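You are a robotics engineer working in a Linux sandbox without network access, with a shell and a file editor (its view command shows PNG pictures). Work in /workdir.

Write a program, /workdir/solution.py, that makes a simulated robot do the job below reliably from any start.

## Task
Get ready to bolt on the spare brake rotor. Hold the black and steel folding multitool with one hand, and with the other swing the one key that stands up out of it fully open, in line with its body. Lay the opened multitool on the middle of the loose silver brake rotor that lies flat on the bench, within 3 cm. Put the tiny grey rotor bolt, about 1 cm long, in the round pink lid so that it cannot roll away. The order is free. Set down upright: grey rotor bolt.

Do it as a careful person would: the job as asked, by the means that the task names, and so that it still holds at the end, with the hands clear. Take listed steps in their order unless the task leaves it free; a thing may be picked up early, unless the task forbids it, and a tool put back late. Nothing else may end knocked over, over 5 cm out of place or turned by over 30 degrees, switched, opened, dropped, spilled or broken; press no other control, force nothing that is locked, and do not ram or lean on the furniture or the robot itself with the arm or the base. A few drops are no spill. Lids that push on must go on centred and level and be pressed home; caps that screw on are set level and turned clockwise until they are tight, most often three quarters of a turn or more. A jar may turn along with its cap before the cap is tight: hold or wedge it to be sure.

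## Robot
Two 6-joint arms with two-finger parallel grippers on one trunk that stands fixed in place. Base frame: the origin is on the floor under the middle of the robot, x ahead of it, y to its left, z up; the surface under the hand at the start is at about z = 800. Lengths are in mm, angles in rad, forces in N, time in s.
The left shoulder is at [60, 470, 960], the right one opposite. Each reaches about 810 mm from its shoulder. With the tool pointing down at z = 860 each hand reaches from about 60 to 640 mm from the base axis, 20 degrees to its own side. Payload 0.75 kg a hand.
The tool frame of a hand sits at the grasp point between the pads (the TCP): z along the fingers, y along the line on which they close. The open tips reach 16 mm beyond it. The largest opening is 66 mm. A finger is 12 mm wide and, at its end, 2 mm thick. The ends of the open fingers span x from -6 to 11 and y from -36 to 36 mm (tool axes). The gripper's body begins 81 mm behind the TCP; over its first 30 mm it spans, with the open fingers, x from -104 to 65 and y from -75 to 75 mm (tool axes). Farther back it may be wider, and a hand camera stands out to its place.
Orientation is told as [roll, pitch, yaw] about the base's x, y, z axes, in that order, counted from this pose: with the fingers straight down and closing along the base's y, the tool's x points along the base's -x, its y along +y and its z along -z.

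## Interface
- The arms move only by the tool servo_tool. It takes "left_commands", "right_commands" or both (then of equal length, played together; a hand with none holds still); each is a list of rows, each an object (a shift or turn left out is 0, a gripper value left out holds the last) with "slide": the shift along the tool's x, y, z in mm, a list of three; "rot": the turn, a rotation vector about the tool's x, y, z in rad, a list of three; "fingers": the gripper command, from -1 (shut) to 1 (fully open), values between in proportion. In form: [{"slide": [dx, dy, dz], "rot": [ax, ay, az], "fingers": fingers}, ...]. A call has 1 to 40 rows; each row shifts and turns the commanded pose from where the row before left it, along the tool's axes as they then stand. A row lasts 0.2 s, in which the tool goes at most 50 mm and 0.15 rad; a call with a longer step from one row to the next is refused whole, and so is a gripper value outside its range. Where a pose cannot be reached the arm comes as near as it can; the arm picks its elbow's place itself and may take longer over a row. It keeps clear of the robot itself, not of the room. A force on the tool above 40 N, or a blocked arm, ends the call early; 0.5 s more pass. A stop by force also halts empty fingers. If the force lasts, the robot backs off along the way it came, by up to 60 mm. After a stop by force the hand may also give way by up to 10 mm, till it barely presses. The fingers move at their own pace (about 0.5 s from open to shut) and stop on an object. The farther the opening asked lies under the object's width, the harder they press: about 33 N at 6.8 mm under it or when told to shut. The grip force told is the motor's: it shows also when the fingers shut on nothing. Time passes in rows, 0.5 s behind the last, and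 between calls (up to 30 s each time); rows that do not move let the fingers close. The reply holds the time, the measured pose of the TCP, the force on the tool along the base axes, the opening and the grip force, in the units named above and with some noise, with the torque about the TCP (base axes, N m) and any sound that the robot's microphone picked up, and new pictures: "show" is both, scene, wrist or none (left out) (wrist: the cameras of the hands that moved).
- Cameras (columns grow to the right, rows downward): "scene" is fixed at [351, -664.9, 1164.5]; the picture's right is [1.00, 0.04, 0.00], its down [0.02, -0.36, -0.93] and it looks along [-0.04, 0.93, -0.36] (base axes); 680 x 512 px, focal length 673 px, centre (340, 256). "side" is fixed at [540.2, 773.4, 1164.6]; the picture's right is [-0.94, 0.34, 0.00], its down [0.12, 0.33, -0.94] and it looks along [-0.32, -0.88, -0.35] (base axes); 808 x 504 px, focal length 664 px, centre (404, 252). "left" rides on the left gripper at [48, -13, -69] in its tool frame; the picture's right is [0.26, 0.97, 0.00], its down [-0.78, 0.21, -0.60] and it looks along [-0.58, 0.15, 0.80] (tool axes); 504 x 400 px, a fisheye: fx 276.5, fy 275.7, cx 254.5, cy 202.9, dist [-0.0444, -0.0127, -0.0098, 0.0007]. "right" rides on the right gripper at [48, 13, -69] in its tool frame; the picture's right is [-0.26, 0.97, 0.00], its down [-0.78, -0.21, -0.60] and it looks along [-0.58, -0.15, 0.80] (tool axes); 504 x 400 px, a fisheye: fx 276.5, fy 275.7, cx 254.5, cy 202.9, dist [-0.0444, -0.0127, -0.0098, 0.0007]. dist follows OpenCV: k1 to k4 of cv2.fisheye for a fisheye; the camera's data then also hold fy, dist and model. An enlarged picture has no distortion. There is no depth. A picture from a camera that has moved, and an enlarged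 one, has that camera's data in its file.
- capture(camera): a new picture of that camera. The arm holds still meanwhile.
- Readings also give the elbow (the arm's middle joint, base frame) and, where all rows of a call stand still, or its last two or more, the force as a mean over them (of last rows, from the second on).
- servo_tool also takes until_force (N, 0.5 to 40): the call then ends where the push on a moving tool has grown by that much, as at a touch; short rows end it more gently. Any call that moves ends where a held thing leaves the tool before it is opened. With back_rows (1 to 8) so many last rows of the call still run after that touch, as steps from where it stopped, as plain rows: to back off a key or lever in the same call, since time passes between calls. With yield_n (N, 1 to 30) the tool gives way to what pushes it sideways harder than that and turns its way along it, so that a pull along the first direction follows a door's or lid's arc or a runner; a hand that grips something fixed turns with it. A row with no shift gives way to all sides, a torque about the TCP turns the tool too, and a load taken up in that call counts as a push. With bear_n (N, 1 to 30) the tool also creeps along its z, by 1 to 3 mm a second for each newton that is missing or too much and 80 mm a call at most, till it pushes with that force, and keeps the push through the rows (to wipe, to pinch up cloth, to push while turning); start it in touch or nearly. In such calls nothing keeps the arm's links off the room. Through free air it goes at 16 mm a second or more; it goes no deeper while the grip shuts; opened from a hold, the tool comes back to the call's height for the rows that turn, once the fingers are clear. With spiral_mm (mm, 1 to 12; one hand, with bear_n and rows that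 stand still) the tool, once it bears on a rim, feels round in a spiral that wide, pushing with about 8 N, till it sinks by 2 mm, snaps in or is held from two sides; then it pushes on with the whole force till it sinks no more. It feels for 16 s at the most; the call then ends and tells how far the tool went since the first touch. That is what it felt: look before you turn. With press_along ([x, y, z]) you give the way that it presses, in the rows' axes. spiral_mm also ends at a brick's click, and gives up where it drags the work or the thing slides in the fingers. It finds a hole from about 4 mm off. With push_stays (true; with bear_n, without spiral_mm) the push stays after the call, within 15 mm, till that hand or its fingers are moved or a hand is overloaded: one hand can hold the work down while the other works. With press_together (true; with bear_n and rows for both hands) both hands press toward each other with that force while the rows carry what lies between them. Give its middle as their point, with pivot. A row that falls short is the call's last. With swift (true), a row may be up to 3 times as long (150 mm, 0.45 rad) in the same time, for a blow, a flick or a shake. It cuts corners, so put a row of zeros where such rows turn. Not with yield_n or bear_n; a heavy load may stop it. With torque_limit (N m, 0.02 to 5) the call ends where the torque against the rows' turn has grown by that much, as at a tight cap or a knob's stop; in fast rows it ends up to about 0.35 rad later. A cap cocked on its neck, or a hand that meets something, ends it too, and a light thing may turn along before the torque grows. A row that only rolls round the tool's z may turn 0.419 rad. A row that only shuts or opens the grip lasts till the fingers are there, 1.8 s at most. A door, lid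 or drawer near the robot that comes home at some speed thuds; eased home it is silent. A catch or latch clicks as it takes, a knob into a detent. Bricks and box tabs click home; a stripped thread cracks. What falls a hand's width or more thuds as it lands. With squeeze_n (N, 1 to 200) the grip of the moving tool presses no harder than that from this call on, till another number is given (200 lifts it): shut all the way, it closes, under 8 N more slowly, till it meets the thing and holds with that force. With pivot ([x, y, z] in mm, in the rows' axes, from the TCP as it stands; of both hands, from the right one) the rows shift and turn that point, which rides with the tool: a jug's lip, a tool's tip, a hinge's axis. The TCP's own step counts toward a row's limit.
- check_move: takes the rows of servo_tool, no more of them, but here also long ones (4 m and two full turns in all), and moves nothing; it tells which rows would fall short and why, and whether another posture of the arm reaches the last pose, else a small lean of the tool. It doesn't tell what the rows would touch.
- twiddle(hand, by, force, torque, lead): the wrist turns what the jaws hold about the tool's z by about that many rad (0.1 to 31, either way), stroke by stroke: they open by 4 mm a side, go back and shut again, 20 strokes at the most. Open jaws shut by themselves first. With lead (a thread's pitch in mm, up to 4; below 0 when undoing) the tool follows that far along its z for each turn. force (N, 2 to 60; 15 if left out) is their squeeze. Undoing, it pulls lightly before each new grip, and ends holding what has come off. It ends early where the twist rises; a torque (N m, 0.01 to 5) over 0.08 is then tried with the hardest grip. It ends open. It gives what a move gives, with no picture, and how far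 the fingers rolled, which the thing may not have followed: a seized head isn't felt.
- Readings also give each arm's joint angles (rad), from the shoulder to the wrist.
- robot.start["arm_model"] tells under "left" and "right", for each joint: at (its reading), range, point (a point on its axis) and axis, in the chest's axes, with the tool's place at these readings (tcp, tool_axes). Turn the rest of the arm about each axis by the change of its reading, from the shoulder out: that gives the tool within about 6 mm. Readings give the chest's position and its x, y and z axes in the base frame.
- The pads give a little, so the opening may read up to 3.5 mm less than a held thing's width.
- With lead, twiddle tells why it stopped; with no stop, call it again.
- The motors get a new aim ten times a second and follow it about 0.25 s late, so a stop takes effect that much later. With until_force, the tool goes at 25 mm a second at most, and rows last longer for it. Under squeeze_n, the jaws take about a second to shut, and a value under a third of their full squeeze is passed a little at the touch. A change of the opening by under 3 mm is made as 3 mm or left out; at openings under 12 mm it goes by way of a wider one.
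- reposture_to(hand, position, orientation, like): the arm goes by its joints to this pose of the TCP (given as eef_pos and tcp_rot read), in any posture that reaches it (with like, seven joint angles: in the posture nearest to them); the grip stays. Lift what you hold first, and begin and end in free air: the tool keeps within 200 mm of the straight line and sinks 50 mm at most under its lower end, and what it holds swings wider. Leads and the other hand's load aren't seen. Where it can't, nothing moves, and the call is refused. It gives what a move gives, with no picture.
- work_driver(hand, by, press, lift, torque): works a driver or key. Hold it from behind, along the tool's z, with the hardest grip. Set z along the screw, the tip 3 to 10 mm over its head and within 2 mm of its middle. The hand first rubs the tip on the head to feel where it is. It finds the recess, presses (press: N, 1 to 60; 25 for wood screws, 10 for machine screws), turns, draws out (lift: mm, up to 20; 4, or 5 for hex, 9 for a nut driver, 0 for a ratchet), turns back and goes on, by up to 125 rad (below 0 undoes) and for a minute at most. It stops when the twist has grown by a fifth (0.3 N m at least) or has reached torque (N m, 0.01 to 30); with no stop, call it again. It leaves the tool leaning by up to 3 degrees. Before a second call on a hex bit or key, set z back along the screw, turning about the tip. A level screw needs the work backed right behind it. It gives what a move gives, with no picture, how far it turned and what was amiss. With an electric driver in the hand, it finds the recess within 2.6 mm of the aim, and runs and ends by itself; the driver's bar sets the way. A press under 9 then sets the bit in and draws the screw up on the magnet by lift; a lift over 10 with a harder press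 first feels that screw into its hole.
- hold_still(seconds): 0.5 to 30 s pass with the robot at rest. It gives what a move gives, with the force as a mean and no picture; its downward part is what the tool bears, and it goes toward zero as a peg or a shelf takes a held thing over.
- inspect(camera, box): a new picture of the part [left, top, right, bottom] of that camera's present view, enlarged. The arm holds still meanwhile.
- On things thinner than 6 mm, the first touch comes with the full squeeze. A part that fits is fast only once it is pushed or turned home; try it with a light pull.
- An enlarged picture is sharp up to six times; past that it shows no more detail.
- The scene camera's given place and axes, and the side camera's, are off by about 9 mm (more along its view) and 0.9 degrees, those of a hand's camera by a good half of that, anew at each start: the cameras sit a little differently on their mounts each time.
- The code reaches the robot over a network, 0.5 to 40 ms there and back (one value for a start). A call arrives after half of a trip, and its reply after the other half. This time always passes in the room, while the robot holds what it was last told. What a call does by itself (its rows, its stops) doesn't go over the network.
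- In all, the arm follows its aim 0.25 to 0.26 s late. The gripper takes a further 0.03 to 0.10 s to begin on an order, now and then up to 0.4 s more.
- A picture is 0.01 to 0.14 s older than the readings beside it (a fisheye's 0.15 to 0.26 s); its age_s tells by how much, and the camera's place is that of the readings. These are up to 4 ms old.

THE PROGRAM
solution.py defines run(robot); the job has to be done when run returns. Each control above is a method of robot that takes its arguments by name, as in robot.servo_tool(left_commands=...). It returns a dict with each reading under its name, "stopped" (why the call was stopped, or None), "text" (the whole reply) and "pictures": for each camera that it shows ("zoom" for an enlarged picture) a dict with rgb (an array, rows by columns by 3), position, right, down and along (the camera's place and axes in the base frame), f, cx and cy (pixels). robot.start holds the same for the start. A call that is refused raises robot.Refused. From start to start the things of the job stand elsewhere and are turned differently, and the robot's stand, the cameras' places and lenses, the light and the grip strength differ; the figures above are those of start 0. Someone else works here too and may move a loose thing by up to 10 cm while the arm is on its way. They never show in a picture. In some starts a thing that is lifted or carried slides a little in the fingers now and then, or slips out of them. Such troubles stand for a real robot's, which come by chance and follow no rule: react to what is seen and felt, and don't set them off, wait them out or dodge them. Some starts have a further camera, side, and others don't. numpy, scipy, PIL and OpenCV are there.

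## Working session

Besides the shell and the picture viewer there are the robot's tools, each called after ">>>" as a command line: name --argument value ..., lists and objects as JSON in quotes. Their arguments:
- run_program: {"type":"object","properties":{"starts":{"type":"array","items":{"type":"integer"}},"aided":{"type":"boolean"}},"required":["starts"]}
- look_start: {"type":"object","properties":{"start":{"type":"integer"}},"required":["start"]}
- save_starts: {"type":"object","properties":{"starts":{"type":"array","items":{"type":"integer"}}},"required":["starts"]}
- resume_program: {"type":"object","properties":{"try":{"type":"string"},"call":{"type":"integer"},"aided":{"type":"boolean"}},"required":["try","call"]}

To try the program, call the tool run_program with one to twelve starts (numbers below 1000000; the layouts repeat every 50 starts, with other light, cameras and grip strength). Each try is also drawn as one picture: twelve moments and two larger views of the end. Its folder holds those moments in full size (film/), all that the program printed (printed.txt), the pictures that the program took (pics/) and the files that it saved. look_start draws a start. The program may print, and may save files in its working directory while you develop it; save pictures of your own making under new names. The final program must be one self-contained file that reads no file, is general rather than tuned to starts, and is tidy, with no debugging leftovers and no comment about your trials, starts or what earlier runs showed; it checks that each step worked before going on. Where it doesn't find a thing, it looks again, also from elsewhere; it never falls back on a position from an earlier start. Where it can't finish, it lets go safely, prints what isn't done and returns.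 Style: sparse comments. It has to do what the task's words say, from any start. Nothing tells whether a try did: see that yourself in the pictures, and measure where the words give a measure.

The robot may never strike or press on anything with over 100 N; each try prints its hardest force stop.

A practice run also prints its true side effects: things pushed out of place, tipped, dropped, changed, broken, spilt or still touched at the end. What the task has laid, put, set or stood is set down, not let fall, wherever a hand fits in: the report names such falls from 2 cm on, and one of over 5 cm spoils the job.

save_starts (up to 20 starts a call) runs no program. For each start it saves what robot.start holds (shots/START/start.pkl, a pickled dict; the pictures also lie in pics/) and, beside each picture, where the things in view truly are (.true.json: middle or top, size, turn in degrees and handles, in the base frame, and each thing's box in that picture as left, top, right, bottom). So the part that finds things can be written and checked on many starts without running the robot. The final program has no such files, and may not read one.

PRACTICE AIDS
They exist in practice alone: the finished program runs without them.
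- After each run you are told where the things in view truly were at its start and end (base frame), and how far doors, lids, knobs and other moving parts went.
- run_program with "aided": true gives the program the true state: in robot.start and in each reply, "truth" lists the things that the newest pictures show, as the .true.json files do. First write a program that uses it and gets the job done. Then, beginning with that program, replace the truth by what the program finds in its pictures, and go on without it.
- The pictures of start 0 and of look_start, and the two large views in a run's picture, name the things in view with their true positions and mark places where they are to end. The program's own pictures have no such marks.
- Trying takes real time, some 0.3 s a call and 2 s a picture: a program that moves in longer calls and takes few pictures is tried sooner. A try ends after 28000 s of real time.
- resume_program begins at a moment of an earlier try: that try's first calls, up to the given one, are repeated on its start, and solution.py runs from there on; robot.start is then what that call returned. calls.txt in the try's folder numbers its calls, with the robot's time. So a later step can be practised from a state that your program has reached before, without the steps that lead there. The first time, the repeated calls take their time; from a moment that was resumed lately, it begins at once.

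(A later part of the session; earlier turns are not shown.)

View /workdir/runs/044_start240/film.png

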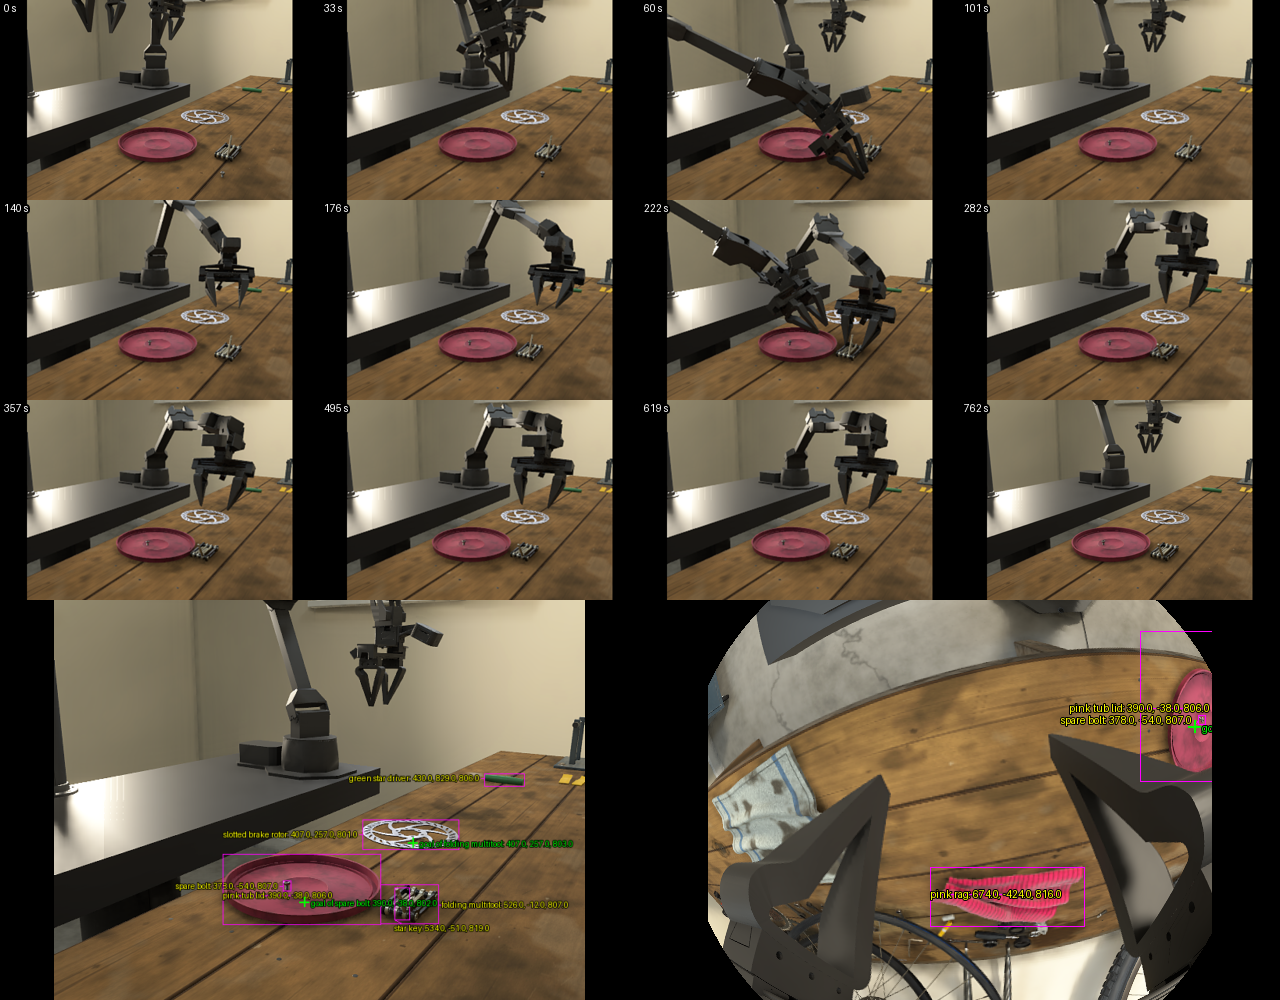

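```bash
cd /workdir && ls && wc -l src/*.py && cat build.sh && cat src/z_spy.py && cat lg.sh ev.sh
```

```text
__pycache__
_dev.py
bolts.pkl
build.sh
cal.pkl
devlib.py
edlib.py
ev.sh
fing.pkl
held.pkl
inlid.pkl
keys.pkl
kin.pkl
lg.sh
mont.py
o1.txt
o2.txt
pics
runs
shots
solution.py
solution_final.py
solution_run039.py
src
src_bak26
src_bak27
src_bak29
src_bak39
src_bak42
src_old
st.sh
start0
summ.py
t1.py
t10.py
t11.py
t12.py
t13.py
t14.py
t15.py
t16.py
t17.py
t18.py
t19.py
t2.py
t20.py
t21.py
t22.py
t23.py
t24.py
t25.py
t26.py
t27.py
t28.py
t29.py
t3.py
t30.py
t31.py
t32.py
t33.npy
t33.py
t34.py
t35.py
t36.py
t37.py
t38.py
t39.py
t4.py
t40.py
t41.py
t5.py
t6.py
t7.py
t8.py
t9.py
tips.pkl
tm.py
v
vlib.py
vw.py
   82 src/a_geom.py
  292 src/b_view.py
  291 src/c_arm.py
    1 src/cheat.py
  604 src/d_job.py
   21 src/e1.py
   21 src/e10.py
   27 src/e11.py
   24 src/e12.py
   23 src/e2.py
   27 src/e3.py
   21 src/e4.py
   26 src/e5.py
   24 src/e6.py
   12 src/e7.py
   96 src/e8.py
   22 src/e9.py
    1 src/nobolt.py
   85 src/x_arm.py
   44 src/x_base.py
   18 src/x_kin.py
  139 src/z_spy.py
   37 src/z_stress.py
 1938 total
#!/bin/bash
cd /workdir/src; cat $(for n in "$@"; do echo $n.py; done) > ../solution.py; python3 -m py_compile ../solution.py


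# ---- development only
import pickle, time, traceback
np.set_printoptions(precision=1, suppress=True, linewidth=220)
TRUTH = {}; SEEN = {}
SPY = {'n': 0, 'last': None, 'views': [], 'fits': [], 'calls': [], 'moves': []}
NAMES = {'bolt': 'spare bolt', 'multitool': 'folding multitool', 'pink lid': 'pink tub lid', 'brake rotor': 'slotted brake rotor'}
def log(*a):
    print(*a, file=open('log.txt', 'a'))
class Spy:
    def __init__(s, robot):
        s.r = robot; s.start = robot.start; s.Refused = robot.Refused; s.note(robot.start)
        if 'left' not in (robot.start.get('pictures') or {}):
            rs = {c: robot.capture(camera=c) for c in ('scene', 'left', 'right')}
            pics = {c: r['pictures'][c] for c, r in rs.items()}
            for r in rs.values(): s.note(r)
            SPY['resumed'] = True
            s.start = {**robot.start, 'pictures': pics}
    def note(s, r):
        for t in r.get('truth') or []:
            o = SEEN.get(t['name'])
            if t['name'] in ('spare bolt', 'pink tub lid', 'slotted brake rotor') and (o is None or norm(np.subtract(o['centre'], t['centre'])) > 2.5):
                if o and not (t['name'] == 'spare bolt' and t['centre'][2] > 812): log('MOVED', t['name'], o['centre'], t['centre'], t['tilt'])
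                SEEN[t['name']] = t
            TRUTH[t['name']] = t
        if 'left_eef_pos' in r: SPY['last'] = r
    def __getattr__(s, k):
        f = getattr(s.r, k)
        def g(**kw):
            t0 = time.time(); r = f(**kw); SPY['n'] += 1; SPY['calls'].append((k, t0, time.time() - t0, r.get('time_s'), len(kw.get('left_commands') or kw.get('right_commands') or [])))
            s.note(r)
            extra = [l for l in r['text'].split('\n') if l and not l.startswith(('left_', 'right_', 'chest', 'time_s', 'left joints', 'right joints', 'truth', 'stops so far'))]
            if k not in ('inspect', 'capture') and extra: log('      TEXT', str(extra)[:600])
            return r
        return g
def hook(owner, name):
    old = getattr(owner, name) if owner else globals()[name]
    def deco(f):
        def new(*a, **k): return f(old, *a, **k)
        if owner: setattr(owner, name, new)
        else: globals()[name] = new
    return deco
def tr(name):
    t = TRUTH.get(NAMES.get(name, name))
    if not t: return ''
    return f"true {t['centre']} yaw {t['yaw']} tilt {t['tilt']}" + (f" key {TRUTH['star key']['now']}" if name == 'multitool' and 'star key' in TRUTH else '')
@hook(Arm, 'send')
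def _(old, self, aims, opening=None):
    q0 = self.q; j0 = SPY['last'][self.name + '_joint angles']
    try: old(self, aims, opening)
    finally:
        SPY['moves'].append(dict(n=SPY['n'], arm=self.name, q0=q0, j0=j0, aims=np.array([self.joints(a) for a in aims]), q=self.q, j=SPY['last'][self.name + '_joint angles'], F=SPY['last'][self.name + '_contact_force'], M=SPY['last'][self.name + '_moment'], lags=self.lags.copy(), load=bool(self.load), kind=SPY.pop('kind', None)))
        r = SPY['last']; g = getattr(self, 'goal', None)
        log(f"    #{SPY['n']} {self.name[0]} t{r['time_s']:.0f} n{len(aims)} at", self.hand.p, 'err', (self.hand.p - g.p) @ g.R if g else '', 'F', np.round(r[self.name + '_contact_force']).astype(int), 'w', self.width)
@hook(Arm, 'follow')
def _(old, self, hands, *a, **k):
    self.goal = hands[-1]; SPY['kind'] = 'push' if k.get('push') is not None else 'trim' if k.get('trim') else 'go'
    return old(self, hands, *a, **k)
@hook(Arm, 'look')
def _(old, self, *a):
    v = old(self, *a)
    v.id = len(SPY['views']); V_LAST[0] = v
    SPY['views'].append(dict(n=SPY['n'], arm=self.name, jpg=cv2.imencode('.jpg', v.rgb, [1, 97])[1], cam=(v.camera.p, v.camera.R), f=v.f, centre=v.centre, dist=v.dist, hand=(self.hand.p, self.hand.R), tcp=(self.tcp.p, self.tcp.R), q=SPY['last'][self.name + '_joint angles'], w=self.width, truth={k: TRUTH.get(k) for k in [*NAMES.values(), 'star key']}, fits=[], keys=[], searches=[]))
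    return v
def nm(parts): return ([t.name for t in (LID, ROTOR, MULTITOOL, BOLT) if t.parts is parts] + ['fingers'])[0]
@hook(None, 'fit')
def _(old, view, parts, pose, freedom, slack, hidden=(), ground=WOOD):
    p, s = old(view, parts, pose, freedom, slack, hidden, ground)
    if hasattr(view, 'id'):
        SPY['views'][view.id]['fits'].append((nm(parts), (pose.p, pose.R), (p.p, p.R), s, ground))
        SPY['fits'].append(round(float(s), 2))
    return p, s
@hook(Bench, 'settle')
def _(old, self, view, thing, rest, *a):
    SPY['fits'] = []
    p, s = old(self, view, thing, rest, *a)
    SPY['views'][view.id]['fits'].append((thing.name, (rest.p, rest.R), (p.p, p.R), s, a[-1]))
    log(f"   fit v{view.id} {thing.name} {s:.2f} by", p.p - rest.p, 'to', p.p, f'yaw {np.degrees(p.yaw):.0f} tilt {np.degrees(p.tilt):.1f}', SPY['fits'][:-1] and SPY['fits'])
    return p, s
@hook(None, 'search')
def _(old, view, parts, rests, centre, radius, *a, **k):
    t = time.process_time(); f = old(view, parts, rests, centre, radius, *a, **k)
    if hasattr(view, 'id'):
        SPY['views'][view.id]['searches'].append((nm(parts), centre, radius))
        log(f'   search v{view.id} {nm(parts)} r{radius} {time.process_time() - t:.1f}s', [round(float(s), 2) for s, _ in f])
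    return f
@hook(None, 'key_angle')
def _(old, view, body, *a):
    r = old(view, body, *a); SPY['views'][view.id]['keys'].append(((body.p, body.R), r))
    if len(SPY['views'][view.id]['fits']) == 0: log(f'   key v{view.id} {np.degrees(r[0]):.0f} clarity {r[1]:.2f} body yaw {np.degrees(body.yaw):.0f}', tr('multitool'))
    return r
@hook(Bench, 'spot')
def _(old, self, arm, thing, *a):
    p = old(self, arm, thing, *a)
    log('  SPOT', arm.name, thing.name, (p.p, round(np.degrees(p.yaw)), round(np.degrees(p.tilt))) if p else None, tr(thing.name), 'err', np.degrees(arm.errors[1:6]), arm.errors[9:], 'lag', np.round(arm.lags[:, :3].T.ravel() * 1000).astype(int))
    return p
def traced(owner, name):
    @hook(owner, name)
    def _(old, self, *a, **k):
        log(name.upper(), f"#{SPY['n']} t{SPY['last']['time_s']:.0f}", *[getattr(x, '__name__', None) or getattr(x, 'name', x.p if isinstance(x, Pose) else round(x, 2) if isinstance(x, float) else '') for x in a])
        try: r = old(self, *a, **k)
        except Trouble as e:
            if name.endswith('_step'): log('TROUBLE', e, 'w', self.left.width, self.right.width)
            raise
        if name.startswith('plan') or name.endswith('_step'): log(' ->', name, [x.name if hasattr(x, 'name') else (x.p, round(np.degrees(x.yaw))) if isinstance(x, Pose) else np.round(x, 2).tolist() for x in r] if isinstance(r, (tuple, list)) else r)
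        return r
for n in 'bolt_step multitool_step plan_bolt plan_shift take carry put_down recover shift stroke swing_key'.split(): traced(Job, n)
for n in 'find key'.split(): traced(Bench, n)
for n in 'feel_floor'.split(): traced(Arm, n)
@hook(Arm, 'find_own_tips')
def _(old, self, *a):
    SPY['fits'] = []; old(self, *a); log('  TIPS', self.name, SPY['fits'], self.mount.p)
@hook(Job, 'check_hold')
def _(old, self, arm):
    SPY['fits'] = []; old(self, arm); p = arm.hand @ arm.held
    f = max(SPY['views'][-1]['fits'], key=lambda f: f[3]); SPY['views'][-1]['fits'].append(f); c = Pose(*f[1]).inverse() @ Pose(*f[2])
    log('  HELD', f"v{len(SPY['views']) - 1}", SPY['fits'], 'change', c.p, np.degrees(turn_of(c.R)), arm.held.p, 'at', p.p, round(np.degrees(p.yaw)), round(np.degrees(p.tilt), 1), tr(arm.load.name))
@hook(Arm, 'follow')
def _(old, self, hands, *a, **k):
    old(self, hands, *a, **k)
    if k.get('push') is not None and self.name == 'right' and self.other.load and norm(k['push']) > 0:
        log(f"  STEP behind", (hands[-1].p - self.hand.p), 'push', k['push'], tr('multitool'), 'Fl', np.round(SPY['last']['left_contact_force']).astype(int))
V_LAST = [None]
@hook(Bench, 'survey')
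def _(old, self, view):
    old(self, view)
    if SPY.get('resumed') and 'spare bolt' in TRUTH: self.known[BOLT] = Pose(TRUTH['spare bolt']['centre'])
@hook(None, 'run')
def _(old, robot):
    try: old(Spy(robot))
    except SystemExit: print('gave up')
    except Exception: log(traceback.format_exc()); raise
    finally: pickle.dump(SPY['views'], open('views.pkl', 'wb')); pickle.dump((SPY['calls'], SPY['moves']), open('moves.pkl', 'wb'))
@hook(Job, 'recover')
def _(old, self):
    SPY['rec'] = SPY.get('rec', 0) + 1
    if SPY['rec'] > 7: log('GIVING UP'); raise SystemExit
    old(self)
#!/bin/bash
# lg.sh RUN[_startS]: compact log
f=$(ls /workdir/runs/$(printf %03d ${1%%_*})_start${2:-*}/log.txt)
cat $f | sed 's/array//g; s/np.float64//g; s/  */ /g; s/\[ /[/g; s/\.0\b//g' | cut -c1-200
#!/bin/bash
# ev.sh RUN START: events only
./lg.sh $1 $2 | grep -v -e search -e '^ #' -e ' fit' -e '^FIND' -e '^KEY' -e '^PLAN' | sed 's/ err \[.*//; s/(//g; s/)//g; s/\. / /g; s/\.\]/]/g; s/ tilt 0//; s/SPOT //' | cut -c1-170
```

```bash
cd /workdir && cat src/c_arm.py
```

```text
# ---------------------------------------------------------------- arms

class Trouble(Exception):
    """A step did not work."""


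TOOL_ON_ARM = turn([0, np.pi / 2, 0])
TIPS = Pose([4.0, 0.0, 16.0])
WIDE = 66.0
PAD = 6.0  # half a finger's width
CRUISE = BENCH + 90
FINE = (1.3, 0.5, 1.0)
# How far each joint trails its aim, going down and going up, at mid reach, and the change of that for each mm more.
JOINT_LAG = np.array([[-2, 0, -17, -4, -4, -4], [2, 44, -1, 4, 4, 4]]) / 1e3
JOINT_LAG_SLOPE = np.array([[0, 15, -25, 0, 0, 0], [0, 85, -15, 0, 0, 0]]) / 1e6
JOINT_STIFFNESS = np.array([250.0, 300.0, 300.0, 60.0, 60.0, 60.0]) * 1000
HOUSING = np.vstack([block((-25, 25), (-75, 75), (-85,))] + [
    block((x,), (-25, 25), (z,)) for x, z in ((55, -78), (64, -100), (-65, -102), (-105, -118), (-117, -138))])


def hand_axes(yaw, tilt=0.0):
    """Fingers down, then leant by tilt toward the heading yaw, which is the side away from the hand's camera."""
    return turn(UP * yaw) @ TOOL_DOWN @ turn([0, -tilt, 0])


def backed(hand, distance):
    return hand.moved(-distance * hand.R[:, 2])


class Arm:
    """Moves the hand's frame, making up for the joints' friction and for the error of the readings."""

    def __init__(self, robot, name, landmark):
        self.robot, self.name, self.landmark = robot, name, landmark
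        model = robot.start["arm_model"][name]
        shoulder, elbow, wrist, tcp = np.array([*(model["point"][k] for k in (1, 3, 5)), model["tcp"]])
        self.shoulder = shoulder + robot.start["chest position"]
        self.links = norm(elbow - shoulder), norm(wrist - elbow), norm(tcp - wrist)
        self.errors = np.zeros(12)  # of the six joints' readings, the camera's three angles and the hand's place
        self.doubt = np.diag(np.append(rad([1, 1, 1.3, 2, 2, 2, 0.5, 0.5, 0.5]), [0, 0, 1]) ** 2)
        self.lags = JOINT_LAG.copy()
        self.read(robot.start)
        self.lens = View(robot.start["pictures"][name])
        self.mount = self.hand.inverse() @ self.lens.camera
        self.aligned = False
        self.load = self.held = self.other = None
        self.sync()

    def sync(self):
        """Rows are only steps. This names a pose outright, so that the robot's aim is known."""
        aim = self.tcp_at(self.q + self.lags_at(self.q).mean(0))
        angles = Rotation.from_matrix(aim.R @ TOOL_DOWN).as_euler("xyz")
        try:
            reply = self.robot.reposture_to(hand=self.name, position=aim.p.tolist(), orientation=angles.tolist(),
                                            like=self.posture)
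        except self.robot.Refused:
            self.aim = self.tcp
        else:
            self.read(reply)
            self.aim = self.tcp if reply["stopped"] else aim

    def read(self, reply):
        axes = Rotation.from_euler("xyz", reply[self.name + "_tcp_rot"]).as_matrix() @ TOOL_DOWN
        self.tcp = Pose(reply[self.name + "_eef_pos"], axes)
        self.q, self.posture = self.joints(self.tcp), list(reply[self.name + "_joint angles"])
        self.width = reply[self.name + "_gripper_width"]

    def hand_with(self, errors):
        return (self.tcp_at(self.q + errors[:6]) @ TIPS).moved(errors[9:])

    def camera_with(self, errors):
        return self.hand_with(errors) @ Pose(R=turn(errors[6:9])) @ self.mount

    @property
    def hand(self):
        return self.hand_with(self.errors)

    @property
    def camera(self):
        return self.camera_with(self.errors)

    def azimuth(self, point):
        return bearing(point - self.shoulder)

    def joints(self, tcp):
        upper, fore, hand = self.links
        span = tcp.p - hand * tcp.R[:, 2] - self.shoulder
        reach = np.clip(norm(span), 50, upper + fore - 4)
        swing = bearing(span)
        lift = np.arcsin(span[2] / norm(span)) + np.arccos((upper ** 2 + reach ** 2 - fore ** 2) / (2 * upper * reach))
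        elbow = np.arccos((reach ** 2 - upper ** 2 - fore ** 2) / (2 * upper * fore))
        w = (turn(UP * swing) @ turn([0, elbow - lift, 0])).T @ tcp.R @ TOOL_ON_ARM.T
        wrist = np.arctan2(w[1, 0], -w[2, 0]), np.arccos(np.clip(w[0, 0], -1, 1)), np.arctan2(w[0, 1], w[0, 2])
        return np.array([swing, lift, elbow, *wrist])

    def tcp_at(self, q):
        upper, fore, hand = self.links
        a = turn(UP * q[0]) @ turn([0, -q[1], 0])
        b = a @ turn([0, q[2], 0])
        axes = b @ turn([q[3], 0, 0]) @ turn([0, q[4], 0]) @ turn([q[5], 0, 0]) @ TOOL_ON_ARM
        return Pose(self.shoulder + upper * a[:, 0] + fore * b[:, 0] + hand * axes[:, 2], axes)

    def lags_at(self, q):
        reach = self.links[0] * np.cos(q[1]) + self.links[1] * np.cos(q[2] - q[1])
        return self.lags + (reach - 450) * JOINT_LAG_SLOPE

    def tcp_for(self, hand):
        return hand.moved(-self.errors[9:]) @ TIPS.inverse()

    def slopes(self, q):
        """How the tool shifts with each joint."""
        return np.array([self.tcp_at(q + step).p - self.tcp_at(q - step).p for step in np.eye(6) / 2000]) * 1000

    def miss(self, q):
        """The turns of the three large joints that would bring the tool to where q puts it."""
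        return np.append(np.linalg.solve(self.slopes(q)[:3].T, self.tcp_at(q).p - self.tcp.p), np.zeros(3))

    def strain(self, hand):
        """0 for an easy pose, 1 at the edge of what the arm can hold well."""
        tcp = self.tcp_for(hand)
        reach = norm(tcp.p - self.links[2] * tcp.R[:, 2] - self.shoulder)
        twist, pitch, roll = np.abs(self.joints(tcp) - self.errors[:6])[3:]
        return max(0, (reach - 520) / 70, (240 - reach) / 80, (twist - 1.1) / 0.5, (0.6 - pitch) / 0.35,
                   (pitch - 1.6) / 0.2, (roll - 2.6) / 0.3)

    def send(self, aims, opening=None):
        rows = []
        for aim, width in zip(aims, np.broadcast_to(opening, len(aims))):
            step = self.aim.inverse() @ aim
            spin = turn_of(step.R)
            n = int(max(norm(step.p) / 49, norm(spin) / 0.148)) + 1
            fingers = {} if width is None else {"fingers": float(np.clip(2 * width / WIDE - 1, -1, 1))}
            rows += [{"slide": (turn(-spin * k / n) @ step.p / n).tolist(), "rot": (spin / n).tolist(), **fingers}
                     for k in range(n)]
            self.aim = aim
        for i in range(0, len(rows), 40):
            reply = self.robot.servo_tool(**{self.name + "_commands": rows[i:i + 40]})
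            self.read(reply)
            self.other.read(reply)
            if reply["stopped"]:
                self.aim, self.other.aim = self.tcp, self.other.tcp
                raise Trouble(f"the {self.name} arm {reply['stopped']}")
            if "out of reach" in reply["text"]:
                self.aim = self.tcp
                raise Trouble(f"the {self.name} arm fell short")

    def follow(self, hands, opening=None, push=None, trim=False):
        """Each joint's aim leads it by the lag that its friction causes. Moves without a push teach these lags."""
        q, lead, aims = self.q, np.zeros(6), []
        for hand in hands:
            before, q = q, self.joints(self.tcp_for(hand)) - self.errors[:6]
            if q[4] < min(0.15, self.q[4] - 0.02):
                raise Trouble(f"the {self.name} wrist would lock")
            low, high = self.lags_at(q)
            lead = np.clip(lead + (60 * self.miss(q) if trim else 20 * (q - before)) / (high - low), -1, 1)
            rest = q + (low + high) / 2 + (0 if push is None else self.slopes(q) @ push / JOINT_STIFFNESS)
            aims.append(self.tcp_at(rest + lead * (high - low) / 2))
        self.send(aims + [aims[-1], self.tcp_at(rest)], opening)
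        if push is None:
            self.lags += 0.5 * np.array([lead == -1, lead == 1]) * np.clip(self.miss(q), -0.012, 0.012)
            self.lags[1] = np.maximum(self.lags[1], self.lags[0] + 0.4 * (JOINT_LAG[1] - JOINT_LAG[0]))

    def path(self, start, goal, speed=30.0):
        """The fingers' ends go straight while the wrist's joints turn evenly, so that the wrist never locks."""
        a, b = (self.joints(hand @ TIPS.inverse()) for hand in (start, goal))
        n = int(1.4 * max(norm(goal.p - start.p) / speed, np.abs(b - a).max() / 0.14)) + 2
        hands = []
        for share in (1 - np.cos(np.pi * np.arange(1, n) / n)) / 2:
            q, point = a + share * (b - a), start.p + share * (goal.p - start.p)
            for _ in range(3):
                slopes = self.slopes(q)[:3]
                q[:3] += np.linalg.solve(slopes @ slopes.T + 900 * np.eye(3), slopes @ (point - self.tcp_at(q)(TIPS.p)))
            hands.append(Pose(point, self.tcp_at(q).R))
        return hands + [goal]

    def go(self, goal, speed=30.0, opening=None, within=6.0):
        """within: the error allowed along the hand's x, y and z."""
        self.follow(self.path(self.hand, goal, speed), opening)
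        for _ in range(12):
            error = (goal.p - self.hand.p) @ goal.R
            off = np.abs(error) > within
            if not off.any():
                return
            if off[0] or off[2] or abs(error[1]) > 2.5:
                self.follow([goal], trim=True)
            else:
                self.send([self.aim.moved(error[1] * self.aim.R[:, 1])] * 2)
        if norm(goal.p - self.hand.p) > 3 * np.max(within):
            raise Trouble(f"the {self.name} hand does not get to its place")

    def short_of(self, hand, distance):
        """That far back along the fingers, and swung as far toward upright as the arm needs."""
        upright = np.cross(hand.R[:, 2], -UP)
        poses = [backed(Pose(hand.p, turn(share * upright) @ hand.R), distance)
                 for share in np.linspace(0, min(distance / 80, 1), 6)]
        return min(poses, key=lambda pose: max(self.strain(pose), 0.9))

    def travel(self, goal, opening=WIDE):
        """Goes there clear of all that stands on the bench, leaving and arriving along the fingers."""
        def high(hand):
            return self.short_of(hand, max(0, CRUISE - hand.p[2]) / -hand.R[2, 2])

        if self.hand.p[2] < CRUISE - 10:
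            self.go(high(self.hand), within=12)
        self.go(high(goal), opening=opening)
        if goal.p[2] < CRUISE:
            self.go(goal, 20, within=3)

    def park(self):
        goal = Pose([280, 0.87 * self.shoulder[1], BENCH + 200], hand_axes(0))
        if norm(goal.p - self.hand.p) > 20:
            self.travel(goal)

    def facing(self, point, distance, tilt, aside=0.0):
        """An easy pose that points at the point from that far, leant and turned aside about so much."""
        leans = sorted(np.arange(0.05, 0.95, 0.05), key=lambda lean: abs(lean - tilt))
        poses = [backed(Pose(point, hand_axes(self.azimuth(point) + share * aside, lean)), distance)
                 for lean in leans for share in (1, 0.6, 0)]
        return min(poses, key=lambda pose: max(self.strain(pose), 0.5))

    def grip(self, *openings):
        self.send([self.aim] * len(openings), openings)

    def relax(self):
        self.follow([self.hand], push=0 * UP)

    def touch_down(self, goal):
        """Lowers the hand at goal till it rests on something. The higher that is, the harder it makes sure."""
        self.go(goal.moved(6 * UP), 6, within=1.5)
        for depth in np.arange(-3, 14, 1.5):
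            before = self.hand.p[2]
            self.follow([goal.moved(-depth * UP)], push=0 * UP)
            above = self.hand.p[2] - goal.p[2]
            stays = abs(before - self.hand.p[2]) < 0.6 and depth + min(above, 1.5) > 3.2
            if stays or (self.load and depth > 2 and depth + above > 4.5):
                return
        raise Trouble(f"the {self.name} hand finds nothing to rest on")

    def fingers(self):
        return placed(finger_parts(self.width - 1, -1, 62, HIDDEN), self.hand)

    def look(self, point, radius):
        """A picture from the hand's camera, enlarged as far as the radius round the point allows."""
        lens = self.lens
        lens.camera = self.camera
        half = max(1.05 * lens.scale(point) * radius, 30)
        if half > 125:
            return View(self.robot.capture(camera=self.name)["pictures"][self.name], lens.camera)
        middle = np.clip(lens.project(point), half, [lens.w - half, lens.h - half])
        box = [int(x) for x in (*(middle - half), *(middle + half))]
        return View(self.robot.inspect(camera=self.name, box=box)["pictures"]["zoom"], lens.camera)

    def find_own_tips(self, poses):
        """Corrects the camera's place on the hand, by looking at the fingers from these poses till they show well."""
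        found = []
        for pose in poses:
            self.travel(pose)
            view = self.look(self.hand.p, self.width / 2 + 12)
            parts = finger_parts(self.width, 0, 24, BLACK) + finger_parts(self.width, 22, 60, HIDDEN)
            for shift in (0 * UP, *block((-5, 5), (-5, 5), (-7, 7))):
                tips, share = fit(view, parts, self.hand @ Pose(shift), [8, 8, 8, .012, .012, .012], 30)
                found.append((tips.inverse() @ view.camera, share))
            mount, share = strongest(found)
            if share > 0.78:
                break
        if share < 0.5:
            raise Trouble(f"the {self.name} camera does not make out its fingers")
        self.mount = mount

    def learn(self, seen, height, wobble):
        """A Kalman step on the arm's errors, from a thing that lies level at that height, seen so by the camera."""
        def miss(errors):
            pose = self.camera_with(errors) @ seen
            return np.append(pose.R[:2, 2], pose.p[2] - height)

        self.doubt[11, 11] += 1.0
        now = miss(self.errors)
        slope = np.transpose([miss(self.errors + step) - now for step in np.eye(12) / 1e4]) * 1e4
        noise = np.array([wobble, wobble, norm(seen.p) / 200])
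        weight = np.linalg.inv(slope @ self.doubt @ slope.T + np.diag(noise ** 2))
        if now @ weight @ now < 25:
            gain = self.doubt @ slope.T @ weight
            self.errors -= gain @ now
            self.doubt -= gain @ slope @ self.doubt

    def feel_floor(self, goal, height):
        """Learns how high the hand is, by a light touch of the open fingers on a surface at that height."""
        self.touch_down(goal)
        self.errors[11] += height - self.hand(block((-PAD, PAD), (-self.width / 2, self.width / 2), (0,)))[:, 2].min()
```

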